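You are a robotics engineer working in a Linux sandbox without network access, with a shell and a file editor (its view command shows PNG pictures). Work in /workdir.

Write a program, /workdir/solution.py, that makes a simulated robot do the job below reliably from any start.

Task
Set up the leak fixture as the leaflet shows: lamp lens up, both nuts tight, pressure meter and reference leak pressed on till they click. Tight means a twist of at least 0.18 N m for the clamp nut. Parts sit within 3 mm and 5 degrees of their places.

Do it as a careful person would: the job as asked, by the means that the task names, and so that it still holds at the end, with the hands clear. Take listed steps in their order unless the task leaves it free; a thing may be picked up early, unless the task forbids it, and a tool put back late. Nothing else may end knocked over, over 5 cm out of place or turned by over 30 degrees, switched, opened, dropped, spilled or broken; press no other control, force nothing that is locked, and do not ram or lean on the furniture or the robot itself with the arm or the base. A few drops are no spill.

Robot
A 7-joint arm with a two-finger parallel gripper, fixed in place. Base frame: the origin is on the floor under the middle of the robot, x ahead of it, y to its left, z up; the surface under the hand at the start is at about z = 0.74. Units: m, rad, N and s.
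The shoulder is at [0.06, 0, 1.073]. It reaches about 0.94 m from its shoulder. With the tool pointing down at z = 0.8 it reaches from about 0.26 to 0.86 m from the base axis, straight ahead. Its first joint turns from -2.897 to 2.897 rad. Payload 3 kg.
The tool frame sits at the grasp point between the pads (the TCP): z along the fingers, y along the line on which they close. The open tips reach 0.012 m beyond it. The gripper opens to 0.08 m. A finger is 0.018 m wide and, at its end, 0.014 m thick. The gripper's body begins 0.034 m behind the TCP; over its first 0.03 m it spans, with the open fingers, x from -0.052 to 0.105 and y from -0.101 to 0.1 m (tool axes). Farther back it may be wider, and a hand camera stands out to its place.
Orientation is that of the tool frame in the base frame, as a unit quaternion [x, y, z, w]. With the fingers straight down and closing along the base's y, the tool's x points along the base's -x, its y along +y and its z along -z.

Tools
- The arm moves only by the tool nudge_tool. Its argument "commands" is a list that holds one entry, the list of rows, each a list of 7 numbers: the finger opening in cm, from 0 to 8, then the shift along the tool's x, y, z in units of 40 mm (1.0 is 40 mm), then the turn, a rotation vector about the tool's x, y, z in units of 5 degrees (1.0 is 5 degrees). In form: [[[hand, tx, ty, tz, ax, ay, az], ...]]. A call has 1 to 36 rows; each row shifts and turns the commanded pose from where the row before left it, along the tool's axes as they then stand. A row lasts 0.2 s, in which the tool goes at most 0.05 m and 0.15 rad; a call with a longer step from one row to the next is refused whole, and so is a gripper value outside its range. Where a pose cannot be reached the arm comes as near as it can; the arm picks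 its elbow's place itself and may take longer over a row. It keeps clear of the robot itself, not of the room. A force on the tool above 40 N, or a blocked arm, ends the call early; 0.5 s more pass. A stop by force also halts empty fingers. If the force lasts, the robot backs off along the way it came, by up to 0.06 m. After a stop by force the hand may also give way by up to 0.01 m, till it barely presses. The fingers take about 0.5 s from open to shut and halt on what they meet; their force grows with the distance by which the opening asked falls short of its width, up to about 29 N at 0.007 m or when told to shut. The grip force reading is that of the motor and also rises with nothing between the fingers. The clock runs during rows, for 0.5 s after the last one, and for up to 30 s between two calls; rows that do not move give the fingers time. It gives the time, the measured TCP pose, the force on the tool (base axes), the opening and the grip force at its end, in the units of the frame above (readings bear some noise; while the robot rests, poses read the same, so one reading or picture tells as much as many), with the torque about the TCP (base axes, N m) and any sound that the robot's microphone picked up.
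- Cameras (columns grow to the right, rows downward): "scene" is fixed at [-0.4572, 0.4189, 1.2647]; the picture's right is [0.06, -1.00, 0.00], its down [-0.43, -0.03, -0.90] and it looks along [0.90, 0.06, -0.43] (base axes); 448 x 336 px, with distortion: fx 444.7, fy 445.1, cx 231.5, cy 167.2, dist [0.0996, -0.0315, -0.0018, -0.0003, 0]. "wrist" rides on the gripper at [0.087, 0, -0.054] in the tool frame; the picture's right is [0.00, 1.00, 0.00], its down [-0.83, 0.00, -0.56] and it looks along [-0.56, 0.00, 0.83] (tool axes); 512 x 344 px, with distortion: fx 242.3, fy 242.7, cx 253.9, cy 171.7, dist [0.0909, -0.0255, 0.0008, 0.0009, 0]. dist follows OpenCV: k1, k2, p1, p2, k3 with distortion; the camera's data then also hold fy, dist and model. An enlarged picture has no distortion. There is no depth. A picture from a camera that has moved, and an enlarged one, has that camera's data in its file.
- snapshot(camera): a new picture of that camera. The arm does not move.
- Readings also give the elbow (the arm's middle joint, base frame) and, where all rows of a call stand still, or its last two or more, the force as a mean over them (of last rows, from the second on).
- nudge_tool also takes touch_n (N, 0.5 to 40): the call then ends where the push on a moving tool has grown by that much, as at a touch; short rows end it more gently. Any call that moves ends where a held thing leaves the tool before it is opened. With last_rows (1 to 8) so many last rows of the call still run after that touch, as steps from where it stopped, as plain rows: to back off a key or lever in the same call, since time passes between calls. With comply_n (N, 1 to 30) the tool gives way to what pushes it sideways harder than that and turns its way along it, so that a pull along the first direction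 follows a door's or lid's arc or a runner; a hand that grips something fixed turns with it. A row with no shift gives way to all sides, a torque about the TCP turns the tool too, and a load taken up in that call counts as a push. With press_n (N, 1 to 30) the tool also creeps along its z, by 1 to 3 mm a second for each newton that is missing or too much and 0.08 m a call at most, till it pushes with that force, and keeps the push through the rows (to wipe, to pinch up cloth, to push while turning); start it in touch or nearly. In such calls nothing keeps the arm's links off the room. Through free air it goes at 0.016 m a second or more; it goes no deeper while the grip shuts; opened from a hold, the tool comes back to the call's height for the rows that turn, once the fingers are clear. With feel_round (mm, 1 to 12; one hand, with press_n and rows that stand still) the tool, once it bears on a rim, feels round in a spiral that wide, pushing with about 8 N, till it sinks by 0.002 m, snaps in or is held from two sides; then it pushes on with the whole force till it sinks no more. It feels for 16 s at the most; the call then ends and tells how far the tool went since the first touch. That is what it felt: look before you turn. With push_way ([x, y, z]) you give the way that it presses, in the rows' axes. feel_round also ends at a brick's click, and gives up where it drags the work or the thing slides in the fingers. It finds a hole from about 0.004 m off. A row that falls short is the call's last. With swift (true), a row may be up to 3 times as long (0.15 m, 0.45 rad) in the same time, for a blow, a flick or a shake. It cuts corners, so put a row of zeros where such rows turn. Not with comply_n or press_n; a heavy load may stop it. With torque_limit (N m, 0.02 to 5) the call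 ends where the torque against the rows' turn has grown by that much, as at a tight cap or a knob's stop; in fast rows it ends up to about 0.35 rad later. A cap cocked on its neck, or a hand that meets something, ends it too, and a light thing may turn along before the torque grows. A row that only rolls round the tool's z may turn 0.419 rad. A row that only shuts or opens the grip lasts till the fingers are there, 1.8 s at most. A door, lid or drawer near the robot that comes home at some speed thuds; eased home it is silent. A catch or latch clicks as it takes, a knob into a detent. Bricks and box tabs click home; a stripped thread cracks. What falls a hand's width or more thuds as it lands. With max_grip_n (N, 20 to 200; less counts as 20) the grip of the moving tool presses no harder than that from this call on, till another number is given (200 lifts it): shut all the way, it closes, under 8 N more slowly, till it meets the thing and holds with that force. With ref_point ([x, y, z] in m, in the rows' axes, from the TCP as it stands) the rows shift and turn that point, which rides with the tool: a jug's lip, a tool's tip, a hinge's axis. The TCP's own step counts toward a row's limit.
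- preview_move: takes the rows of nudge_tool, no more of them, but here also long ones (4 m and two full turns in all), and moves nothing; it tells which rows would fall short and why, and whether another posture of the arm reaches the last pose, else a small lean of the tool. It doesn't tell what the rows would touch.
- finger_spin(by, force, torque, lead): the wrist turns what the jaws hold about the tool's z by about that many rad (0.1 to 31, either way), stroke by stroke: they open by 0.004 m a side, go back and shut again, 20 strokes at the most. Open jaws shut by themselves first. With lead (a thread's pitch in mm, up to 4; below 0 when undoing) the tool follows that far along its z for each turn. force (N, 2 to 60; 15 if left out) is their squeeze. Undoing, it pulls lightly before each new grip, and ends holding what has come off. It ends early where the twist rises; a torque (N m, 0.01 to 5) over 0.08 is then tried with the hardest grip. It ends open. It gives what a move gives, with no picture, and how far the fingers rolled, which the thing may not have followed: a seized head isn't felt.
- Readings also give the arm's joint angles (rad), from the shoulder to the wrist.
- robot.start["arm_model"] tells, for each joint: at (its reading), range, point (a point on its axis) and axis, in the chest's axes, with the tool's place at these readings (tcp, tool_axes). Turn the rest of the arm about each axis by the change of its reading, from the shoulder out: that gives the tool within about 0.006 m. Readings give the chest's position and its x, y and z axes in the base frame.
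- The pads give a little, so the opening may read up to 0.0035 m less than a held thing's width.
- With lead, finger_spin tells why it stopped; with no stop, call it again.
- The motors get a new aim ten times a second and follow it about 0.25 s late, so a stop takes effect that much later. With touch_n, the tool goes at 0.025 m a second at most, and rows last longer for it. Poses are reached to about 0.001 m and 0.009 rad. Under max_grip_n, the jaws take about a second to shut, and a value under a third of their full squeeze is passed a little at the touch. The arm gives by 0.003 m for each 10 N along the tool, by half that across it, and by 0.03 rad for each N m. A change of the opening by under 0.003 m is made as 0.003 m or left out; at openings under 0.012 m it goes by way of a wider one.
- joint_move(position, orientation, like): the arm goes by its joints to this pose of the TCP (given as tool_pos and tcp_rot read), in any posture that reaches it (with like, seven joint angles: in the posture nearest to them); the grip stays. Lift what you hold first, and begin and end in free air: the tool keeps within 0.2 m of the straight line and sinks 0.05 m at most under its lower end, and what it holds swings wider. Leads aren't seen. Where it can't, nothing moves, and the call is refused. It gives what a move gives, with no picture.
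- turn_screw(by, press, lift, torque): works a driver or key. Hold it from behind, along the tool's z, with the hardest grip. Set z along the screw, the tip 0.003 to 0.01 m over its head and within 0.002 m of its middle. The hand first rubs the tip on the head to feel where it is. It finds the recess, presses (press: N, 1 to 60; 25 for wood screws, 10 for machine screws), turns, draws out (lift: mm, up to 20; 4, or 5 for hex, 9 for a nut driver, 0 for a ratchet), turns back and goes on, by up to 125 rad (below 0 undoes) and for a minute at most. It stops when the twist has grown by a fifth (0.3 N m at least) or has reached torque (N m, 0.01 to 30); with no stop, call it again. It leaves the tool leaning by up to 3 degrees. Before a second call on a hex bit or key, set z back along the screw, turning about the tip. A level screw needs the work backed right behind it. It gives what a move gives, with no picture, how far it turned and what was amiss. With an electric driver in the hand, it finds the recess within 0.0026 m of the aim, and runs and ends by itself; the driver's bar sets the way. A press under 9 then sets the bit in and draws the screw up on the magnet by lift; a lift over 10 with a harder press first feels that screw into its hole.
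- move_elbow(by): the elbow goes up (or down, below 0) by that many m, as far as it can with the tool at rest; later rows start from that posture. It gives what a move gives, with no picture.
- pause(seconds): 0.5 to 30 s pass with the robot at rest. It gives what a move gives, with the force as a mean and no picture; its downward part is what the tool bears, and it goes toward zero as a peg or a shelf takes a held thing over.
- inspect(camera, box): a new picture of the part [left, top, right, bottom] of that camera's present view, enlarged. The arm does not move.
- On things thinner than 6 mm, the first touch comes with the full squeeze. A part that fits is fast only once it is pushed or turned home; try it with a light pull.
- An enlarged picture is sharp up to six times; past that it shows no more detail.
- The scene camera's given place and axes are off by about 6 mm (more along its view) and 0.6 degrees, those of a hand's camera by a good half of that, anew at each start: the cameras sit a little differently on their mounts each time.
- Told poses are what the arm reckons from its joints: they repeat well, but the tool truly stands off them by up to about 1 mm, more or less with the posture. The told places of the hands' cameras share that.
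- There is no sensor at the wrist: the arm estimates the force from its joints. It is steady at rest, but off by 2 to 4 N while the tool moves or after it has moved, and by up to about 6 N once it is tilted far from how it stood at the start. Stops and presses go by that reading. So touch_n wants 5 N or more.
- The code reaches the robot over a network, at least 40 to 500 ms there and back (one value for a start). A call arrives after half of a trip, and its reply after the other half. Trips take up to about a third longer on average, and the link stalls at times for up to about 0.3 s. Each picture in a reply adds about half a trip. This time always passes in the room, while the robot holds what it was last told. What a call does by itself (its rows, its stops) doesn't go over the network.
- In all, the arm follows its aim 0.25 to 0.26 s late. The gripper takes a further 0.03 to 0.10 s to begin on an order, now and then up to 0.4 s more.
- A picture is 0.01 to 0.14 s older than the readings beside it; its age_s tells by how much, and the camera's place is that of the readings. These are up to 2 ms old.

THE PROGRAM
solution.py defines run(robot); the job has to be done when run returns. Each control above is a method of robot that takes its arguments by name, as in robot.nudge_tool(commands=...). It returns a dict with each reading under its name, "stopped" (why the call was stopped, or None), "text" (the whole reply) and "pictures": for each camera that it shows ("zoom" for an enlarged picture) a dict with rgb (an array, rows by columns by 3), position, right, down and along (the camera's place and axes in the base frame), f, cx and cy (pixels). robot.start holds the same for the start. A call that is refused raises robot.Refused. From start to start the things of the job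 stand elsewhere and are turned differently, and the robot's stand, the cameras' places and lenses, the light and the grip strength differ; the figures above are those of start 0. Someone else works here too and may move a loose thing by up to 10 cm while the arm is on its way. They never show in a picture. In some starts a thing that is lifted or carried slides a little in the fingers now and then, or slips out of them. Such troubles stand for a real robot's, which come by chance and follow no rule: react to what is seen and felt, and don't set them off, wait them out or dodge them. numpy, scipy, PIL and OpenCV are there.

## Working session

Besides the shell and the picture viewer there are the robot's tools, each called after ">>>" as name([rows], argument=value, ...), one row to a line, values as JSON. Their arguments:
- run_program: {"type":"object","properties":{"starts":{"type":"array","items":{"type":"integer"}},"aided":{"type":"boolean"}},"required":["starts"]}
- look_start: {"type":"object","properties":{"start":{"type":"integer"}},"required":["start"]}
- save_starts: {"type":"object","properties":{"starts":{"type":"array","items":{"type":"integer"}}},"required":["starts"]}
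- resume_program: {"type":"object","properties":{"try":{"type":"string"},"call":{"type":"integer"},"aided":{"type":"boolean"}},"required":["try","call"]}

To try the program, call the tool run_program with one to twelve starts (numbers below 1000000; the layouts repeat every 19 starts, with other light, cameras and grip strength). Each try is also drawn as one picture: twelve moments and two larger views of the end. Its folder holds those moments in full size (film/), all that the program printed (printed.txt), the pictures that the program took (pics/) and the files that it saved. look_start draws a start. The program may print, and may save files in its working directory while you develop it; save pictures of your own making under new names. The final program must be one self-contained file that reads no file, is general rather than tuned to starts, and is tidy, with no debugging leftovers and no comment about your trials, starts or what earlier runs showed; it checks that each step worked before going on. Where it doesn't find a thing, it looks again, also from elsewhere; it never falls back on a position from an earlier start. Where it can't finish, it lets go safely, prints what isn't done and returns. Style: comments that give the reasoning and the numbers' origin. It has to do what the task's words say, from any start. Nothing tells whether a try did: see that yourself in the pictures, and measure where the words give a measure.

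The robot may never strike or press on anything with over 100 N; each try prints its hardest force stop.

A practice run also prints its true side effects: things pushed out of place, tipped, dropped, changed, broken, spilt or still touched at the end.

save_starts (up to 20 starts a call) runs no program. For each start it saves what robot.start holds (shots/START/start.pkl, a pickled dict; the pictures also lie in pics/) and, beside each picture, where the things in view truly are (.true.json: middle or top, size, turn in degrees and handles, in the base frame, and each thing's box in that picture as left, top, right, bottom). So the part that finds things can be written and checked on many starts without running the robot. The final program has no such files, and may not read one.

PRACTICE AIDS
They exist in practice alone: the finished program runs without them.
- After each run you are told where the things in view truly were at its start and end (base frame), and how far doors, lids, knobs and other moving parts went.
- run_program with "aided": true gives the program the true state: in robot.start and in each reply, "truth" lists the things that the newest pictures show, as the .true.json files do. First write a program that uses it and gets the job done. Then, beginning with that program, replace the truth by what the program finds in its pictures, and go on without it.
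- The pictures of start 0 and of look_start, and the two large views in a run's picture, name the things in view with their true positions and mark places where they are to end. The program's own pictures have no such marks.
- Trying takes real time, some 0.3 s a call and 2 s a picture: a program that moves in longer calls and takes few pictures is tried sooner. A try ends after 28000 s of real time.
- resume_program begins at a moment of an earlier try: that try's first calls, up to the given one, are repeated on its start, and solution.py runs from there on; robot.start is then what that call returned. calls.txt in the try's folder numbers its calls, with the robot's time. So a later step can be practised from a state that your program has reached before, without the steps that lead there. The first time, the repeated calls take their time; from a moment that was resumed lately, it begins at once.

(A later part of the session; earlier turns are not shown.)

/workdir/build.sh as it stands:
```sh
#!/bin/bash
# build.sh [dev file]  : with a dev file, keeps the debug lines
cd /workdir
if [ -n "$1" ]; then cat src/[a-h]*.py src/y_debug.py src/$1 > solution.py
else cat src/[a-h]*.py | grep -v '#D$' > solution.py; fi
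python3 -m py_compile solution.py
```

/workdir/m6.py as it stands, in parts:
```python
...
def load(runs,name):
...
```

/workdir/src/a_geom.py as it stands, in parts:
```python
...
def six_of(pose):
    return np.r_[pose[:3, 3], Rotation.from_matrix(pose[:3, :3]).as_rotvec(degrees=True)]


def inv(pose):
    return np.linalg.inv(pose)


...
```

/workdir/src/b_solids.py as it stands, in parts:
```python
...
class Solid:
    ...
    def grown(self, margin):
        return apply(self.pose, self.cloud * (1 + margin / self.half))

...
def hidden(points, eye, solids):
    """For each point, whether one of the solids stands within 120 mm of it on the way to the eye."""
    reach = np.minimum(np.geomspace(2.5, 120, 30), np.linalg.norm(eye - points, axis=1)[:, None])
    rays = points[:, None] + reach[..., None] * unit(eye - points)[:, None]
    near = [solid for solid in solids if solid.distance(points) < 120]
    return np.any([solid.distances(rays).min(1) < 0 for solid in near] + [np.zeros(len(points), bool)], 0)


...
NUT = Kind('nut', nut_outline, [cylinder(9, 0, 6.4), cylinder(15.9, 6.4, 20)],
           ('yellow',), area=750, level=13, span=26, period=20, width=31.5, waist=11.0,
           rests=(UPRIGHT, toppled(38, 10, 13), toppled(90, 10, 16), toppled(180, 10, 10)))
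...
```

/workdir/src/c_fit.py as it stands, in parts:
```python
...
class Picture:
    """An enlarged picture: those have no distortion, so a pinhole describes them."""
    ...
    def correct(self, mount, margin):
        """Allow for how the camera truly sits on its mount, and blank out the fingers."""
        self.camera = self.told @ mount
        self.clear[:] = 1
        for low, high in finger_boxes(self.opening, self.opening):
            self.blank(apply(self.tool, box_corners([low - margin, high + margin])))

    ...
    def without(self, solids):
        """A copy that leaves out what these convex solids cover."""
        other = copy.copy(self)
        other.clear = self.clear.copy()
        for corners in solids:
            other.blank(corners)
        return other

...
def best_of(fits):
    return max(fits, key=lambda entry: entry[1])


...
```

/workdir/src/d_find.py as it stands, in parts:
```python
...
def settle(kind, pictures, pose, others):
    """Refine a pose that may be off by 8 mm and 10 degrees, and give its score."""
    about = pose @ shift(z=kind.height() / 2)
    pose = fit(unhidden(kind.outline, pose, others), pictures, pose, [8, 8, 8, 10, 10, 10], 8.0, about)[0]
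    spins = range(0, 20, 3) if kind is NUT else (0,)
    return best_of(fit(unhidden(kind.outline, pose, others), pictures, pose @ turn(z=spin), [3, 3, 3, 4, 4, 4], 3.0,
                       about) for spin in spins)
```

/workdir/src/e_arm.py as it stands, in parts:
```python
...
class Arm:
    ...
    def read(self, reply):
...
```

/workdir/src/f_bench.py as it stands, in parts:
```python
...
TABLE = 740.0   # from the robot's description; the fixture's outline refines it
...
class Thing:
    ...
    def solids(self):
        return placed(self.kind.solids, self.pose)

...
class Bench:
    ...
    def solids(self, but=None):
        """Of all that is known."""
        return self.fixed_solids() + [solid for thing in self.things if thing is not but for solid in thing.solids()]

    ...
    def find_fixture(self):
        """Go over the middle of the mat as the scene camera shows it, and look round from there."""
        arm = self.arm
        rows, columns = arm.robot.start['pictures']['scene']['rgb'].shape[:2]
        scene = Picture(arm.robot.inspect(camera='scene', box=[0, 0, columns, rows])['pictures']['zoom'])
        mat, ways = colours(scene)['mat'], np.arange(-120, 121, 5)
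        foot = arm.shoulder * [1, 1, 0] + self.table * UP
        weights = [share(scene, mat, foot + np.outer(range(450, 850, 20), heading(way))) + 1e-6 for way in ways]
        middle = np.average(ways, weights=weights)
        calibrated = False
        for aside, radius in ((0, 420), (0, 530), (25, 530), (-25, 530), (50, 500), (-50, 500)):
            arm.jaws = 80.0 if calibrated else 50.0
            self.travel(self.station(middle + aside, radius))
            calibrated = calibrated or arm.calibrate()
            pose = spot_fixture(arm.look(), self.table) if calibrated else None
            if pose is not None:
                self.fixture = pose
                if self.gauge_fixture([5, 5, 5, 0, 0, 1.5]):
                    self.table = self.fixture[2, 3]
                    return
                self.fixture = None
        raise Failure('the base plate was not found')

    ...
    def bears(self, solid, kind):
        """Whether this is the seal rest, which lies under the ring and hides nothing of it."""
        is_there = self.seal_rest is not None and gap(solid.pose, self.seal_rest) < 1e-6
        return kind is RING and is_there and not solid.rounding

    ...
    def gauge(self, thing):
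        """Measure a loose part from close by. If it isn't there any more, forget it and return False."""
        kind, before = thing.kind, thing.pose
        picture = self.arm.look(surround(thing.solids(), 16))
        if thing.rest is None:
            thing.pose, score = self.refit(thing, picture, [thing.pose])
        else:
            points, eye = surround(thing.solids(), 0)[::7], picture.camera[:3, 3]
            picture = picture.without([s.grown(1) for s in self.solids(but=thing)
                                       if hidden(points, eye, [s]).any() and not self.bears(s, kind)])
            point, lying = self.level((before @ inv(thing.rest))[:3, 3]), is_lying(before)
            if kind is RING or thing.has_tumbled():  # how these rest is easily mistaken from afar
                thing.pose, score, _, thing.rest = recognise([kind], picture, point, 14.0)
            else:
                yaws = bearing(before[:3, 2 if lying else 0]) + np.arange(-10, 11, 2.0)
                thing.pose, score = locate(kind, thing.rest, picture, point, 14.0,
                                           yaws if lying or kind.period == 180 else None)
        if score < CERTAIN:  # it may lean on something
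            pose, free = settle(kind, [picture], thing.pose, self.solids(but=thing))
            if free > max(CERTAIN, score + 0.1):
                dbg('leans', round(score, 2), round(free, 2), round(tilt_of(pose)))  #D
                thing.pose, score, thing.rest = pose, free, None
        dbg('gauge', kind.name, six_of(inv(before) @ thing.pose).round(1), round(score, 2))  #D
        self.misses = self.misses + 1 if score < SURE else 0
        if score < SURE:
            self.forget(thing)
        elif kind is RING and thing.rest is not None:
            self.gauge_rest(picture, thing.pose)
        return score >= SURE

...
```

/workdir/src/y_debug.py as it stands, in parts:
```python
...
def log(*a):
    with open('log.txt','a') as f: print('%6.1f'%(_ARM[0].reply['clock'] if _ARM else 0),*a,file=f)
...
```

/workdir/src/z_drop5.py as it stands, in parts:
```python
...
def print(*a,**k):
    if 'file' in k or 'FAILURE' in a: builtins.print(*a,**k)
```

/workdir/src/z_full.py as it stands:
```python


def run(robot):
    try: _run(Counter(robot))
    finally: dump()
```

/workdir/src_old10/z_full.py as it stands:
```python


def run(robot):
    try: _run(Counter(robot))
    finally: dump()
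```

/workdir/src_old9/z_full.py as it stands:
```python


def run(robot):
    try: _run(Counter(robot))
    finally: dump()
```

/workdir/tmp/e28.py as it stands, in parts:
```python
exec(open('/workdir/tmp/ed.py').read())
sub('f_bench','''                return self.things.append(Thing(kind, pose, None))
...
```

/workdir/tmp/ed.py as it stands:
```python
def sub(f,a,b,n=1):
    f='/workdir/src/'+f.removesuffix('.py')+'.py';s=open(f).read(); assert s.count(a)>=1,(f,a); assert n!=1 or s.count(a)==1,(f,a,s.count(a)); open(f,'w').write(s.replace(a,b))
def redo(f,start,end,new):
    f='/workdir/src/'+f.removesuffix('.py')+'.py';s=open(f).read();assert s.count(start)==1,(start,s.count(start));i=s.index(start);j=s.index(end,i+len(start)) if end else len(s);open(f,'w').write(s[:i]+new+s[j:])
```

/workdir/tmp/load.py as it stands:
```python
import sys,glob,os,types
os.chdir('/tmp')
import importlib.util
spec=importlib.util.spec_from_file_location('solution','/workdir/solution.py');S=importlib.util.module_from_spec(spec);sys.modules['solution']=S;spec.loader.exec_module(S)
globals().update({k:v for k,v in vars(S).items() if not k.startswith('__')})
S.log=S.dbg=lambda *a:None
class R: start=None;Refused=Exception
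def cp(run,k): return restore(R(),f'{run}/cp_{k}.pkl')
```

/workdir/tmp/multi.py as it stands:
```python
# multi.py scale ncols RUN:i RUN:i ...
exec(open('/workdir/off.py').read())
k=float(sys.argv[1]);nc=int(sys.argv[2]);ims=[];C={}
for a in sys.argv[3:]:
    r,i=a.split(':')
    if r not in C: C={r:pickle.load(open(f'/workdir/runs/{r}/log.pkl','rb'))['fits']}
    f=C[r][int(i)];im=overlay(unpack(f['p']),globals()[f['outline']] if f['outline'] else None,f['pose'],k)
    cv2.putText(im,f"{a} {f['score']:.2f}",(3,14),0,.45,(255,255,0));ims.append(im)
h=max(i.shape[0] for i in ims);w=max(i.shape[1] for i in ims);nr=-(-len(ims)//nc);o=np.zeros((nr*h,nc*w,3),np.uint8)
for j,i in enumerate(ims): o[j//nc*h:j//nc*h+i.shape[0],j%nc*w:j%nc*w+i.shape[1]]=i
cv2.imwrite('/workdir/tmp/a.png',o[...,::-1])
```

```bash
cd /workdir && cat > tmp/e29.py <<'EOF'
exec(open('/workdir/tmp/ed.py').read())
sub('f_bench','''                    self.table = self.fixture[2, 3]
''','''                    self.table = (self.table + TABLE) / 2  # from this far off, a height is no surer than that
''')
sub('f_bench','''        self.fixture = pose
        return True
''','''        self.fixture, self.table = pose, pose[2, 3]
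        return True
''')
sub('f_bench','''            pose, free = settle(kind, [picture], thing.pose, self.solids(but=thing))
''','''            pose, free = best_of(settle(kind, [picture], guess, self.solids(thing)) for guess in (thing.pose, before))
''')
sub('f_bench',"self.solids(thing)) for guess in (thing.pose, before))","others) for guess in (thing.pose, before))")
sub('f_bench',"        kind, before = thing.kind, thing.pose\n","        kind, before, others = thing.kind, thing.pose, self.solids(but=thing)\n")
sub('f_bench','''            picture = picture.without([s.grown(1) for s in self.solids(but=thing)
                                       if hidden(points, eye, [s]).any() and not self.bears(s, kind)])
''','''            picture = picture.without([solid.grown(1) for solid in others
                                       if hidden(points, eye, [solid]).any() and not self.bears(solid, kind)])
''')
EOF
python3 tmp/e29.py && ./build.sh z_full.py && cat > tmp/g1.py <<'EOF'
exec(open('/workdir/tmp/load.py').read())
import pickle
def unpack(d):
    p=Picture.__new__(Picture);p.__dict__.update(d);p.rgb=p.rgb.astype(np.float32);return p
L=pickle.load(open('/workdir/runs/079_start159/log.pkl','rb'))['fits']
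h=cp('079_start159',7);b=h.bench
nut=[t for t in b.things if t.kind is NUT and not t.place][0]
for table in (734.7,738.8):
  for i in (135,163):
    b.table=table;p=unpack(L[i]['p']);p.correct(h.arm.mount,1.2)
    h.arm.look=lambda pts=None:p
    t=copy.copy(nut);b.things=[x for x in b.things if x.kind is not NUT or x.place]+[t]
    S.dbg=S.log=print
    print(table,i,b.gauge(t),six_of(inv(b.fixture)@t.pose).round(1))
EOF
python3 tmp/g1.py
```

```text
recognise [('nut', 38, 0.32), ('nut', 90, 0.32)] [587. 481. 735.]
leans 0.32 0.91 89
gauge nut [-4.5 -1.1  3.7 -1.1 -0.9 -3.2] 0.91
734.7 135 True [-132.    39.8   16.6   -5.7   88.5    1.1]
recognise [('nut', 38, 0.32), ('nut', 90, 0.48)] [587. 481. 735.]
leans 0.48 0.92 89
gauge nut [-4.8 -1.3  3.8 -1.4 -0.8 16.2] 0.92
734.7 163 True [-131.9   39.6   16.8    9.2   88.6   16.5]
recognise [('nut', 38, 0.34), ('nut', 90, 0.4)] [587. 481. 739.]
leans 0.4 0.91 89
gauge nut [-4.5 -1.1  3.7 -1.1 -0.9 -3.2] 0.91
738.8 135 True [-132.    39.8   16.6   -5.7   88.5    1.1]
recognise [('nut', 38, 0.36), ('nut', 90, 0.46)] [587. 481. 739.]
leans 0.46 0.92 89
gauge nut [-4.6 -1.2  3.7 -0.9 -1.  -3.3] 0.92
738.8 163 True [-132.    39.7   16.6   -5.7   88.5    0.8]
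```

>>> run_program(starts=[165,166,167,168,169,170,171,172,173,174,175,176])

```text
start 165: the program ran to its end; ended at 817 s after 346 calls; force stops 0; side effects: none; picture: runs/080_start165/film.png
truly, at the start (base frame, m): nylon nest middle [0.385, 0.378, 0.758], turned -163.0 degrees; seal ring middle [0.183, 0.633, 0.755], turned 170.0 degrees; deck lamp middle [0.402, 0.602, 0.757], turned -60.0 degrees; test bell middle [0.34, 0.773, 0.755], turned 47.0 degrees; clamp bar middle [0.848, 0.348, 0.747], turned -24.0 degrees; pressure meter middle [0.762, 0.151, 0.759], turned -147.0 degrees; reference leak middle [0.555, 0.137, 0.751], turned 177.0 degrees; clamp nut middle [0.428, 0.249, 0.75], turned -179.0 degrees; clamp nut middle [0.679, 0.195, 0.75], turned -75.0 degrees; seal rest middle [0.183, 0.633, 0.746], turned 80.0 degrees
truly, at the end (base frame, m): nylon nest middle [0.542, 0.47, 0.778], turned 135.0 degrees; seal ring middle [0.542, 0.471, 0.788], turned -175.0 degrees; deck lamp middle [0.542, 0.47, 0.792], turned -57.0 degrees; test bell middle [0.541, 0.47, 0.806], turned 70.0 degrees; clamp bar middle [0.541, 0.47, 0.829], turned -45.0 degrees; pressure meter middle [0.448, 0.49, 0.788], turned 24.0 degrees; reference leak middle [0.561, 0.377, 0.79], turned -153.0 degrees; clamp nut middle [0.59, 0.421, 0.846], turned 163.0 degrees; clamp nut middle [0.491, 0.52, 0.846], turned -69.0 degrees
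fit the reference leak: it slipped out of the fingers
The fixture is set up.

start 166: the program ran to its end; ended at 775 s after 348 calls; force stops 0; side effects: none; picture: runs/080_start166/film.png
truly, at the start (base frame, m): nylon nest middle [0.406, 0.564, 0.758], turned 24.0 degrees; seal ring middle [0.304, 0.676, 0.755], turned 131.0 degrees; deck lamp middle [0.639, 0.516, 0.757], turned -40.0 degrees; test bell middle [0.49, 0.655, 0.755], turned 75.0 degrees; clamp bar middle [0.517, 0.267, 0.747], turned 124.0 degrees; pressure meter middle [0.416, 0.374, 0.759], turned -22.0 degrees; reference leak middle [0.734, 0.467, 0.751], turned -125.0 degrees; clamp nut middle [0.781, 0.421, 0.75], turned 122.0 degrees; clamp nut middle [0.643, 0.278, 0.75], turned -139.0 degrees; seal rest middle [0.304, 0.676, 0.746], turned 41.0 degrees
truly, at the end (base frame, m): nylon nest middle [0.577, 0.435, 0.778], turned -45.0 degrees; seal ring middle [0.577, 0.436, 0.788], turned 89.0 degrees; deck lamp middle [0.576, 0.436, 0.792], turned -77.0 degrees; test bell middle [0.576, 0.436, 0.806], turned 23.0 degrees; clamp bar middle [0.577, 0.435, 0.829], turned 135.0 degrees; pressure meter middle [0.483, 0.455, 0.788], turned 108.0 degrees; reference leak middle [0.596, 0.342, 0.79], turned -63.0 degrees; clamp nut middle [0.626, 0.385, 0.846], turned 131.0 degrees; clamp nut middle [0.527, 0.484, 0.846], turned -97.0 degrees
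fit the nut on the red side: it does not go home
The fixture is set up.

start 167: the program ran to its end; ended at 827 s after 335 calls; force stops 0; side effects: none; picture: runs/080_start167/film.png
truly, at the start (base frame, m): nylon nest middle [0.53, 0.605, 0.758], turned 0.0 degrees; seal ring middle [0.362, 0.757, 0.755], turned 98.0 degrees; deck lamp middle [0.759, 0.364, 0.757], turned -156.0 degrees; test bell middle [0.424, 0.669, 0.755], turned 158.0 degrees; clamp bar middle [0.753, 0.143, 0.747], turned 60.0 degrees; pressure meter middle [0.736, 0.272, 0.759], turned 158.0 degrees; reference leak middle [0.855, 0.256, 0.751], turned 72.0 degrees; clamp nut middle [0.718, 0.454, 0.75], turned -169.0 degrees; clamp nut middle [0.481, 0.347, 0.75], turned -3.0 degrees
truly, at the end (base frame, m): nylon nest middle [0.577, 0.435, 0.778], turned -45.0 degrees; seal ring middle [0.576, 0.435, 0.788], turned 116.0 degrees; deck lamp middle [0.577, 0.435, 0.792], turned -177.0 degrees; test bell middle [0.576, 0.436, 0.806], turned 104.0 degrees; clamp bar middle [0.576, 0.436, 0.829], turned -45.0 degrees; pressure meter middle [0.483, 0.455, 0.788], turned -79.0 degrees; reference leak middle [0.596, 0.342, 0.79], turned -18.0 degrees; clamp nut middle [0.626, 0.385, 0.846], turned -19.0 degrees; clamp nut middle [0.527, 0.484, 0.846], turned -26.0 degrees
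fit the seal ring: the fingers did not shut on it
fit the seal ring: it has to be taken another way
The fixture is set up.

start 168: the program ran to its end; ended at 895 s after 325 calls; force stops 0; side effects: none; picture: runs/080_start168/film.png
truly, at the start (base frame, m): nylon nest middle [0.455, 0.556, 0.758], turned -160.0 degrees; seal ring middle [0.367, 0.665, 0.755], turned 136.0 degrees; deck lamp middle [0.434, 0.35, 0.757], turned -44.0 degrees; test bell middle [0.726, 0.484, 0.755], turned 148.0 degrees; clamp bar middle [0.826, 0.362, 0.747], turned -33.0 degrees; pressure meter middle [0.849, 0.165, 0.759], turned 169.0 degrees; reference leak middle [0.744, 0.238, 0.751], turned 56.0 degrees; clamp nut middle [0.658, 0.221, 0.75], turned 128.0 degrees; clamp nut middle [0.683, 0.049, 0.75], turned 120.0 degrees
truly, at the end (base frame, m): nylon nest middle [0.612, 0.4, 0.778], turned 135.0 degrees; seal ring middle [0.612, 0.4, 0.788], turned 94.0 degrees; deck lamp middle [0.611, 0.4, 0.792], turned -81.0 degrees; test bell middle [0.611, 0.4, 0.806], turned 143.0 degrees; clamp bar middle [0.612, 0.4, 0.829], turned -45.0 degrees; pressure meter middle [0.518, 0.419, 0.788], turned -164.0 degrees; reference leak middle [0.631, 0.306, 0.79], turned -26.0 degrees; clamp nut middle [0.661, 0.35, 0.846], turned 81.0 degrees; clamp nut middle [0.562, 0.449, 0.846], turned 142.0 degrees
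The fixture is set up.

start 169: the program ran to its end; ended at 867 s after 302 calls; force stops 0; side effects: none; picture: runs/080_start169/film.png
truly, at the start (base frame, m): nylon nest middle [0.374, 0.587, 0.758], turned -168.0 degrees; seal ring middle [0.387, 0.732, 0.755], turned 105.0 degrees; deck lamp middle [0.523, 0.62, 0.757], turned 59.0 degrees; test bell middle [0.158, 0.629, 0.755], turned -67.0 degrees; clamp bar middle [0.485, 0.219, 0.747], turned 173.0 degrees; pressure meter middle [0.462, 0.36, 0.759], turned 145.0 degrees; reference leak middle [0.76, 0.413, 0.751], turned -19.0 degrees; clamp nut middle [0.664, 0.523, 0.75], turned 81.0 degrees; clamp nut middle [0.74, 0.263, 0.75], turned -49.0 degrees
truly, at the end (base frame, m): nylon nest middle [0.541, 0.471, 0.778], turned 135.0 degrees; seal ring middle [0.542, 0.471, 0.788], turned -171.0 degrees; deck lamp middle [0.54, 0.471, 0.792], turned 15.0 degrees; test bell middle [0.541, 0.471, 0.806], turned -133.0 degrees; clamp bar middle [0.541, 0.47, 0.829], turned 135.0 degrees; pressure meter middle [0.448, 0.49, 0.788], turned -76.0 degrees; reference leak middle [0.561, 0.377, 0.79], turned -18.0 degrees; clamp nut middle [0.59, 0.421, 0.846], turned -135.0 degrees; clamp nut middle [0.491, 0.52, 0.846], turned -43.0 degrees
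The fixture is set up.

start 170: the program ran to its end; ended at 857 s after 304 calls; force stops 0; side effects: none; picture: runs/080_start170/film.png
truly, at the start (base frame, m): nylon nest middle [0.413, 0.63, 0.758], turned -141.0 degrees; seal ring middle [0.362, 0.726, 0.755], turned 169.0 degrees; deck lamp middle [0.534, 0.578, 0.757], turned -4.0 degrees; test bell middle [0.344, 0.492, 0.755], turned -43.0 degrees; clamp bar middle [0.86, 0.35, 0.747], turned 129.0 degrees; pressure meter middle [0.692, 0.468, 0.759], turned 31.0 degrees; reference leak middle [0.709, 0.188, 0.751], turned 24.0 degrees; clamp nut middle [0.53, 0.126, 0.75], turned -129.0 degrees; clamp nut middle [0.826, 0.22, 0.75], turned -48.0 degrees
truly, at the end (base frame, m): nylon nest middle [0.576, 0.436, 0.778], turned 135.0 degrees; seal ring middle [0.576, 0.436, 0.788], turned 77.0 degrees; deck lamp middle [0.576, 0.436, 0.792], turned -48.0 degrees; test bell middle [0.576, 0.436, 0.806], turned -96.0 degrees; clamp bar middle [0.576, 0.436, 0.829], turned 135.0 degrees; pressure meter middle [0.483, 0.455, 0.788], turned 10.0 degrees; reference leak middle [0.596, 0.342, 0.79], turned -40.0 degrees; clamp nut middle [0.527, 0.484, 0.846], turned -135.0 degrees; clamp nut middle [0.626, 0.385, 0.846], turned -67.0 degrees
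The fixture is set up.

start 171: the program ran to its end; ended at 790 s after 314 calls; force stops 0; side effects: none; picture: runs/080_start171/film.png
truly, at the start (base frame, m): nylon nest middle [0.302, 0.602, 0.758], turned 61.0 degrees; seal ring middle [0.233, 0.748, 0.755], turned 157.0 degrees; deck lamp middle [0.132, 0.661, 0.757], turned 36.0 degrees; test bell middle [0.455, 0.704, 0.755], turned -133.0 degrees; clamp bar middle [0.805, 0.28, 0.747], turned 77.0 degrees; pressure meter middle [0.607, 0.147, 0.759], turned 138.0 degrees; reference leak middle [0.595, 0.336, 0.751], turned 59.0 degrees; clamp nut middle [0.644, 0.577, 0.75], turned 132.0 degrees; clamp nut middle [0.697, 0.521, 0.75], turned -71.0 degrees
truly, at the end (base frame, m): nylon nest middle [0.506, 0.505, 0.778], turned -45.0 degrees; seal ring middle [0.506, 0.506, 0.788], turned 178.0 degrees; deck lamp middle [0.506, 0.505, 0.792], turned 38.0 degrees; test bell middle [0.505, 0.505, 0.806], turned 166.0 degrees; clamp bar middle [0.506, 0.505, 0.829], turned 135.0 degrees; pressure meter middle [0.412, 0.525, 0.788], turned -58.0 degrees; reference leak middle [0.525, 0.412, 0.79], turned -18.0 degrees; clamp nut middle [0.555, 0.456, 0.846], turned 81.0 degrees; clamp nut middle [0.456, 0.555, 0.846], turned -79.0 degrees
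fit the nest: it is not where it was
The fixture is set up.

start 172: the program ran to its end; ended at 889 s after 331 calls; force stops 0; side effects: none; picture: runs/080_start172/film.png
truly, at the start (base frame, m): nylon nest middle [0.365, 0.572, 0.758], turned -93.0 degrees; seal ring middle [0.214, 0.558, 0.755], turned 172.0 degrees; deck lamp middle [0.383, 0.462, 0.757], turned -45.0 degrees; test bell middle [0.455, 0.7, 0.755], turned -66.0 degrees; clamp bar middle [0.66, 0.292, 0.747], turned 33.0 degrees; pressure meter middle [0.715, 0.448, 0.759], turned 133.0 degrees; reference leak middle [0.773, 0.263, 0.751], turned 22.0 degrees; clamp nut middle [0.912, 0.25, 0.75], turned -119.0 degrees; clamp nut middle [0.831, 0.242, 0.75], turned 118.0 degrees
truly, at the end (base frame, m): nylon nest middle [0.577, 0.435, 0.778], turned -45.0 degrees; seal ring middle [0.577, 0.436, 0.788], turned 78.0 degrees; deck lamp middle [0.576, 0.435, 0.792], turned -98.0 degrees; test bell middle [0.576, 0.435, 0.806], turned -135.0 degrees; clamp bar middle [0.576, 0.435, 0.829], turned -45.0 degrees; pressure meter middle [0.483, 0.455, 0.788], turned 137.0 degrees; reference leak middle [0.596, 0.342, 0.79], turned -63.0 degrees; clamp nut middle [0.626, 0.385, 0.846], turned 116.0 degrees; clamp nut middle [0.527, 0.484, 0.846], turned 127.0 degrees
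fit the reference leak: it slipped out of the fingers
The fixture is set up.

start 173: the program ran to its end; ended at 770 s after 289 calls; force stops 0; side effects: none; picture: runs/080_start173/film.png
truly, at the start (base frame, m): nylon nest middle [0.439, 0.74, 0.758], turned -106.0 degrees; seal ring middle [0.22, 0.755, 0.755], turned 120.0 degrees; deck lamp middle [0.575, 0.58, 0.757], turned -23.0 degrees; test bell middle [0.256, 0.633, 0.755], turned 107.0 degrees; clamp bar middle [0.755, 0.149, 0.747], turned -99.0 degrees; pressure meter middle [0.429, 0.411, 0.759], turned -124.0 degrees; reference leak middle [0.674, 0.501, 0.751], turned 40.0 degrees; clamp nut middle [0.584, 0.362, 0.75], turned 74.0 degrees; clamp nut middle [0.567, 0.293, 0.75], turned 139.0 degrees
truly, at the end (base frame, m): nylon nest middle [0.506, 0.505, 0.778], turned -45.0 degrees; seal ring middle [0.507, 0.505, 0.788], turned -173.0 degrees; deck lamp middle [0.506, 0.504, 0.792], turned 13.0 degrees; test bell middle [0.507, 0.505, 0.806], turned 119.0 degrees; clamp bar middle [0.506, 0.505, 0.829], turned -45.0 degrees; pressure meter middle [0.412, 0.525, 0.788], turned 8.0 degrees; reference leak middle [0.525, 0.412, 0.79], turned -18.0 degrees; clamp nut middle [0.555, 0.456, 0.846], turned 119.0 degrees; clamp nut middle [0.456, 0.555, 0.846], turned 143.0 degrees
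The fixture is set up.

start 174: the program ran to its end; ended at 825 s after 297 calls; force stops 0; side effects: none; picture: runs/080_start174/film.png
truly, at the start (base frame, m): nylon nest middle [0.435, 0.562, 0.758], turned 105.0 degrees; seal ring middle [0.341, 0.476, 0.755], turned 159.0 degrees; deck lamp middle [0.638, 0.524, 0.757], turned 95.0 degrees; test bell middle [0.342, 0.7, 0.755], turned -1.0 degrees; clamp bar middle [0.448, 0.191, 0.747], turned -113.0 degrees; pressure meter middle [0.708, 0.251, 0.759], turned -64.0 degrees; reference leak middle [0.776, 0.021, 0.751], turned 136.0 degrees; clamp nut middle [0.695, 0.471, 0.75], turned -168.0 degrees; clamp nut middle [0.779, 0.228, 0.75], turned 172.0 degrees; seal rest middle [0.341, 0.476, 0.746], turned 69.0 degrees
truly, at the end (base frame, m): nylon nest middle [0.612, 0.4, 0.778], turned 135.0 degrees; seal ring middle [0.612, 0.4, 0.788], turned 89.0 degrees; deck lamp middle [0.611, 0.399, 0.792], turned 83.0 degrees; test bell middle [0.612, 0.399, 0.806], turned -63.0 degrees; clamp bar middle [0.612, 0.4, 0.829], turned 135.0 degrees; pressure meter middle [0.518, 0.419, 0.788], turned 131.0 degrees; reference leak middle [0.631, 0.306, 0.79], turned -63.0 degrees; clamp nut middle [0.661, 0.35, 0.846], turned 0.0 degrees; clamp nut middle [0.562, 0.449, 0.846], turned 168.0 degrees
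fit the reference leak: it is not between the fingers
fit the reference leak: it is not where it was
The fixture is set up.

start 175: the program ran to its end; ended at 860 s after 322 calls; force stops 0; side effects: none; picture: runs/080_start175/film.png
truly, at the start (base frame, m): nylon nest middle [0.481, 0.523, 0.758], turned -77.0 degrees; seal ring middle [0.251, 0.525, 0.755], turned 147.0 degrees; deck lamp middle [0.683, 0.497, 0.757], turned -112.0 degrees; test bell middle [0.403, 0.709, 0.755], turned 107.0 degrees; clamp bar middle [0.825, 0.28, 0.747], turned 141.0 degrees; pressure meter middle [0.775, 0.224, 0.759], turned 35.0 degrees; reference leak middle [0.529, 0.201, 0.751], turned -50.0 degrees; clamp nut middle [0.794, 0.036, 0.75], turned 90.0 degrees; clamp nut middle [0.699, 0.254, 0.75], turned -169.0 degrees; seal rest middle [0.251, 0.525, 0.746], turned 57.0 degrees
truly, at the end (base frame, m): nylon nest middle [0.612, 0.4, 0.778], turned -45.0 degrees; seal ring middle [0.613, 0.4, 0.788], turned 88.0 degrees; deck lamp middle [0.611, 0.399, 0.792], turned -149.0 degrees; test bell middle [0.612, 0.4, 0.806], turned 54.0 degrees; clamp bar middle [0.612, 0.4, 0.829], turned 135.0 degrees; pressure meter middle [0.518, 0.419, 0.788], turned 135.0 degrees; reference leak middle [0.631, 0.306, 0.79], turned -57.0 degrees; clamp nut middle [0.562, 0.449, 0.846], turned 105.0 degrees; clamp nut middle [0.661, 0.35, 0.846], turned -141.0 degrees
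fit the bar: the fingers met something
fit the bar: it is not where it was
The fixture is set up.

start 176: the program ran to its end; ended at 806 s after 305 calls; force stops 0; side effects: none; picture: runs/080_start176/film.png
truly, at the start (base frame, m): nylon nest middle [0.477, 0.686, 0.758], turned -26.0 degrees; seal ring middle [0.273, 0.516, 0.755], turned 108.0 degrees; deck lamp middle [0.422, 0.542, 0.757], turned 156.0 degrees; test bell middle [0.61, 0.566, 0.755], turned -77.0 degrees; clamp bar middle [0.804, 0.37, 0.747], turned -65.0 degrees; pressure meter middle [0.631, 0.207, 0.759], turned 153.0 degrees; reference leak middle [0.793, 0.055, 0.751], turned 177.0 degrees; clamp nut middle [0.715, 0.231, 0.75], turned 0.0 degrees; clamp nut middle [0.698, 0.485, 0.75], turned -120.0 degrees; seal rest middle [0.273, 0.516, 0.746], turned 18.0 degrees
truly, at the end (base frame, m): nylon nest middle [0.576, 0.436, 0.778], turned -45.0 degrees; seal ring middle [0.576, 0.436, 0.788], turned 85.0 degrees; deck lamp middle [0.576, 0.436, 0.792], turned 127.0 degrees; test bell middle [0.576, 0.437, 0.806], turned -89.0 degrees; clamp bar middle [0.576, 0.435, 0.829], turned -45.0 degrees; pressure meter middle [0.483, 0.455, 0.788], turned -44.0 degrees; reference leak middle [0.596, 0.342, 0.79], turned -39.0 degrees; clamp nut middle [0.527, 0.484, 0.846], turned 0.0 degrees; clamp nut middle [0.626, 0.385, 0.846], turned 19.0 degrees
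The fixture is set up.
```

```bash
cd /workdir && grep -B10 -A10 'not go home' runs/080_start166/dbg.txt | cut -c1-150; echo; grep -B3 -A12 'did not shut' runs/080_start167/dbg.txt | cut -c1-150; echo;  grep -B3 -A9 'met some' runs/080_start175/dbg.txt | cut -c1-150
```

```text
 205.9 gauge nut [ 0.3 -2.6  1.   0.   0.   0.3] 0.98
 212.4 closed 30.8 43.3 [ 1.1 -0.3 -0.3]
 213.6 hold 0.85 [ 0.4 -0.3 -0.3 -1.7 -0.4 -3.4]
 217.1 fixture [ 0.66  0.11 -0.12 -0.05 -0.12  0.04] 0.98
 222.1 in [ 2.1 -0.2  9.9  0.  -0.9 -1.9] [ 1.5 -0.9  9.1]
 223.4 hold 0.88 [-4.5 -0.1  4.4  1.3  3.2  1.5]
 223.4 fixture [-0.01 -0.2   0.32  0.01 -0.09 -0.02] 0.94
 229.8 in [ 0.5 -0.1  7.5  0.1 -0.5  0.7] [-0.1  0.1  9. ]
 231.1 fixture [ 0.49  0.74 -0.91  0.07 -0.07 -0.13] 0.75
 235.1 in [ 0.4  0.3  7.9  0.4 -0.4  0.3] [ 0.6 -1.5  7.5]
 235.1 TROUBLE it does not go home
 235.1 aside 0 
 246.0 gauge nut [-3.7 -5.7  1.7  0.   0.   0.7] 0.99
 246.0 plan nut True (0, 0, 0, 0) 0 1 r 694
 249.9 gauge nut [ 0.8  0.7 -0.9  0.   0.   0.1] 1.0
 254.9 closed 31.2 44.6 [2.7 0.  1.7]
 259.5 fixture [-0.95 -0.55  1.19  0.05  0.12  0.22] 0.97
 264.5 in [-0.5 -0.  -0.1  0.4 -0.1  1.4] [-0.2 -3.8  9.7]
 268.0 PLACED nut [-0.  -0.  -0.6  0.1  0.2  1.5] 1.0
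 270.2 fixture [-0.24 -0.09 -0.76 -0.03  0.13 -0.09] 0.98
 339.4 spun 17.802 False 4.3 1.0 fingers rolled: 17.802 | strokes: 7

  71.9 plan seal ring True (-1, 15, np.float64(3.659000537368028)) 0.0 16 r 815
  82.8 gauge seal ring [ 0.8  0.9 -0.4  0.   0.   0. ] 0.98
  93.7 closed 0.3 0.1 [ 0.8 -2.2 -3.2]
  94.5 TROUBLE the fingers did not shut on it
  96.3 plan seal ring True (-1, 15, np.float64(3.659000537368028)) 0.0 17 r 816
 103.3 gauge seal ring [ 0.   0.3 -0.5  0.3 -0.1  0.1] 1.0
 103.3 TROUBLE it has to be taken another way
 106.7 plan seal ring True (-1, -15, np.float64(3.659000537368028)) 0.0 22 r 797
 112.8 gauge seal ring [  0.5   1.    0.4  -0.    0.2 -10.8] 1.0
 121.0 closed 3.9 43.4 [-0.4  0.3 -0.2]
 129.2 fixture [ 0.47 -0.45 -0.16  0.11  0.02 -0.01] 0.79
 136.9 hook 7.7 [ 0.4 -1.6 11.6 -8.  -0.2  0.1]
 141.0 PLACED seal ring [ 0.1 -0.7  0.2  0.3 -0.6 -0. ] 0.98
 141.0 plan lamp True (0, 0, 0, 0) 0 7 r 788
 147.7 gauge lamp [ 0.4 -1.2 -0.6  0.   0.   0. ] 0.95
 153.7 closed 41.0 42.6 [ 0.  -0.6 -2.3]

 182.0 PLACED bell [ 0.5  0.7  0.3 -0.1  0.1 -0. ] 0.87
 182.0 plan bar True (15, 180, 0, 0) 0 31 r 813
 186.0 gauge bar [-0.5 -2.3 -0.5  0.   0.  -0.1] 1.0
 190.4 TROUBLE the fingers met something
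 192.3 plan bar True (-15, 0, 0, 0) 0 35 r 815
 199.6 gauge bar [-4.5 11.8 -0.1  0.   0.  -6. ] 0.0
 199.6 TROUBLE it is not where it was
 224.8 gauge bar [ 0.1 -1.5 -0.2  0.   0.  -0. ] 1.0
 234.9 drawn [-17.  58.   0.] [ 2.2 -1.8  8.8] 1.1 [ 3.  0. 29.] 
 237.3 gauge bar [-3.   0.9  0.1  0.   0.   1. ] 1.0
 237.3 plan bar True (15, 180, 0, 0) 0 26 r 806
 240.3 gauge bar [-0.3 -0.   0.1  0.   0.  -0. ] 1.0
 246.4 closed 23.7 29.7 [0.2 0.1 1. ]
```

```bash
cd /workdir && awk '$1>=205 && $1<=236' runs/080_start166/log.txt | grep -vE 'travel|move_elbow' | sed 's/Q .*EQ//' | cut -c1-170; awk '$1>=186 && $1<=193' runs/080_start175/log.txt | grep -vE 'travel|move_elbow' | cut -c1-230; python3 - <<'EOF'
import pickle
L=pickle.load(open('/workdir/runs/080_start166/log.pkl','rb'))['fits']
print([(i,round(f['clock']),round(float(f['score']),2)) for i,f in enumerate(L) if 205<f['clock']<266 and f['outline']=='nut_outline' and f['score']>.33])
EOF
```

```text
 205.9 stop [-1.2 -0.3 -1.5  0.1 -0.   0.1] [ 1.  -1.5  0.5]
 205.9 gauge nut [ 0.3 -2.6  1.   0.   0.   0.3] 0.98
 205.9 #166 nudge_tool {} 3 -> 207.7 0.0456 0.1 [1.9, -0.6, 0.0] [0.05, -0.05, 0.29]  
 207.7 #167 nudge_tool {'touch_n': 8} 9 -> 210.0 0.0456 0.0 [0.6, -0.3, 0.1] [-0.03, -0.32, 0.2]  
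 210.0 close [-0.84 -2.07  0.02] [ 0.23  0.55 -0.22 -0.08 -0.22 -0.4 ] 0.75
 210.0 #169 nudge_tool {} 1 -> 210.9 0.0456 0.1 [1.0, -0.5, -0.5] [0.06, -0.16, 0.27]  
 210.9 #170 nudge_tool {'max_grip_n': 200} 1 -> 212.4 0.0308 43.3 [1.1, -0.3, -0.3] [0.02, -0.17, 0.27]  
 212.4 closed 30.8 43.3 [ 1.1 -0.3 -0.3]
 212.4 #171 nudge_tool {} 3 -> 213.6 0.0308 43.8 [1.3, -1.4, -0.7] [0.11, -0.18, 0.22]  
 213.6 hold [ 5.47  0.19 17.52] [ 0.42 -0.34 -0.31 -1.72 -0.41 -3.36] 0.85 30.8
 213.6 hold 0.85 [ 0.4 -0.3 -0.3 -1.7 -0.4 -3.4]
 213.6 #173 nudge_tool {} 13 -> 217.1 0.0308 44.3 [2.3, 0.4, -0.3] [0.07, -0.15, 0.13]  
 217.1 hold [ 4.57  0.24 18.21] [-0.79  0.04  0.63  0.47 -0.67  0.98] 0.92 30.8
 217.1 fixture [ 0.66  0.11 -0.12 -0.05 -0.12  0.04] 0.98
 217.1 #176 nudge_tool {} 3 -> 218.7 0.0308 44.9 [1.7, 0.2, 0.4] [-0.08, -0.07, 0.12]  
 218.7 stop [ 1.7 -0.4  0.4 -0.2 -0.4 -0.3] [1.7 0.2 0.4]
 218.7 line_up [1.23 1.03 0.96]
 218.7 #178 nudge_tool {} 1 -> 219.7 0.0308 43.7 [2.6, -0.3, -0.3] [0.0, -0.11, 0.13]  
 219.7 line_up [ 0.46 -0.33 -0.1 ]
 219.7 free [ 2.6 -0.3 -0.3]
 219.7 #180 nudge_tool {'press_n': 9, 'push_way': [0.41545499379283385, 0.0015265327599331495, 0.9096124547467065], 'comply_n': 5} 9 -> 222.1 0.0308 44.0 [1.5, -0.9, 9.1]
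 222.1 hold [ 4.11  0.04 18.52] [-0.43 -0.19  0.3   0.97 -0.13  2.02] 0.97 30.8
 222.1 in [ 2.1 -0.2  9.9  0.  -0.9 -1.9] [ 1.5 -0.9  9.1]
 222.1 #182 nudge_tool {} 2 -> 223.4 0.0308 44.0 [1.3, 0.1, -0.3] [0.2, -0.21, 0.02]  
 223.4 stop [ 2.3 -0.3  2.4  0.2  0.3  0.1] [ 1.3  0.1 -0.3]
 223.4 hold [ 2.45  0.02 20.83] [-2.34  0.05  2.6   1.76  3.74  3.15] 0.76 30.8
 223.4 hold [ 0.15 -0.15 22.63] [-4.53 -0.07  4.36  1.26  3.18  1.55] 0.88 30.8
 223.4 hold 0.88 [-4.5 -0.1  4.4  1.3  3.2  1.5]
 223.4 fixture [-0.01 -0.2   0.32  0.01 -0.09 -0.02] 0.94
 223.4 #185 nudge_tool {} 5 -> 226.4 0.0308 43.9 [1.3, 0.7, 0.4] [-0.01, -0.12, 0.36]  
 226.4 line_up [ 0.34 -0.78 -0.63]
 226.4 #187 nudge_tool {} 1 -> 227.3 0.0308 43.6 [1.7, 1.0, -0.1] [-0.09, -0.14, 0.35]  
 227.3 line_up [-0.16  0.53  0.52]
 227.3 free [ 1.7  1.  -0.1]
 227.3 #189 nudge_tool {'press_n': 9, 'push_way': [0.4582082992099566, -0.00482893594330936, 0.8888317253073126], 'comply_n': 5} 9 -> 229.8 0.0308 43.7 [-0.1, 0.1, 9.0] [
 229.8 hold [-0.03  0.09 22.78] [-0.15  0.16  0.15 -0.29 -0.1  -0.36] 0.88 30.8
 229.8 in [ 0.5 -0.1  7.5  0.1 -0.5  0.7] [-0.1  0.1  9. ]
 229.8 #191 nudge_tool {} 2 -> 231.1 0.0308 44.1 [1.7, -0.7, 0.8] [0.04, 0.05, 0.3]  
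 231.1 stop [ 1.4  0.6  1.6  0.1  0.3 -0.1] [ 1.7 -0.7  0.8]
 231.1 hold [-0.55 -0.17 23.14] [-0.46 -0.23  0.36  0.09 -0.25 -0.08] 0.83 30.8
 231.1 fixture [ 0.49  0.74 -0.91  0.07 -0.07 -0.13] 0.75
 231.1 #194 nudge_tool {} 3 -> 232.6 0.0308 43.7 [1.7, -0.9, 1.6] [0.07, 0.12, 0.22]  
 232.6 line_up [-0.02  0.05  0.05]
 232.6 free [ 1.7 -0.9  1.6]
 232.6 #196 nudge_tool {'press_n': 9, 'push_way': [0.4539107281552517, -0.004132623907089308, 0.8910375818590434], 'comply_n': 5} 9 -> 235.1 0.0308 43.9 [0.6, -1.5, 7.5] 
 235.1 hold [-0.72  0.16 23.26] [-0.15  0.17  0.12 -0.62 -0.11 -0.12] 0.83 30.8
 235.1 in [ 0.4  0.3  7.9  0.4 -0.4  0.3] [ 0.6 -1.5  7.5]
 235.1 TROUBLE it does not go home
 235.1 aside 0 
 235.1 #198 nudge_tool {} 11 -> 238.5 0.0308 44.2 [2.2, -0.7, -0.3] [0.11, 0.05, 0.28]  
 186.0 gauge bar [-0.5 -2.3 -0.5  0.   0.  -0.1] 1.0
 186.0 #122 nudge_tool {} 3 -> 188.1 0.0384 0.0 [-0.1, 0.9, 0.2] [-0.13, -0.11, -0.03] Q 0.55 1.29 -0.33 0.82 0.1 0.95 1.11 EQ 
 188.1 #123 nudge_tool {'touch_n': 8} 9 -> 190.4 0.0385 0.4 [-1.6, 1.7, 0.0] [-0.29, -0.14, -0.09] Q 0.55 1.33 -0.33 0.78 0.1 0.95 1.11 EQ stopped in row 8: the force on the tool changed by as much as was asked; the commanded pose
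 190.4 stop [ -1.9   0.3 -11.7   0.2   0.2  -0.1] [-1.6  1.7  0. ]
 190.4 TROUBLE the fingers met something
 190.4 #124 nudge_tool {} 6 -> 192.3 0.0384 0.1 [0.0, 1.5, -1.2] [-0.22, -0.2, -0.09] Q 0.56 1.21 -0.34 0.88 0.09 0.97 1.1 EQ 
 192.3 plan bar True (-15, 0, 0, 0) 0 35 r 815
 192.3 #125 nudge_tool {} 30 -> 199.6 0.0384 0.0 [0.4, -0.1, -1.0] [-0.15, 0.02, 0.03] Q 0.33 1.2 0.13 0.86 -0.41 1.0 -1.87 EQ 
[(125, 206, 0.98), (126, 210, 0.75), (127, 214, 0.85), (128, 217, 0.92), (130, 222, 0.97), (131, 223, 0.76), (132, 223, 0.88), (134, 230, 0.88), (135, 231, 0.83), (137, 235, 0.83), (138, 238, 0.9), (139, 246, 0.99), (140, 250, 1.0), (141, 254, 0.98), (142, 256, 0.98), (143, 260, 0.98), (145, 264, 0.96)]
```

```bash
cd /workdir && python3 tmp/multi.py 0.8 3 080_start166:125 080_start166:126 080_start166:127 080_start166:130 080_start166:132 080_start166:137
```

```text
(no output)
```

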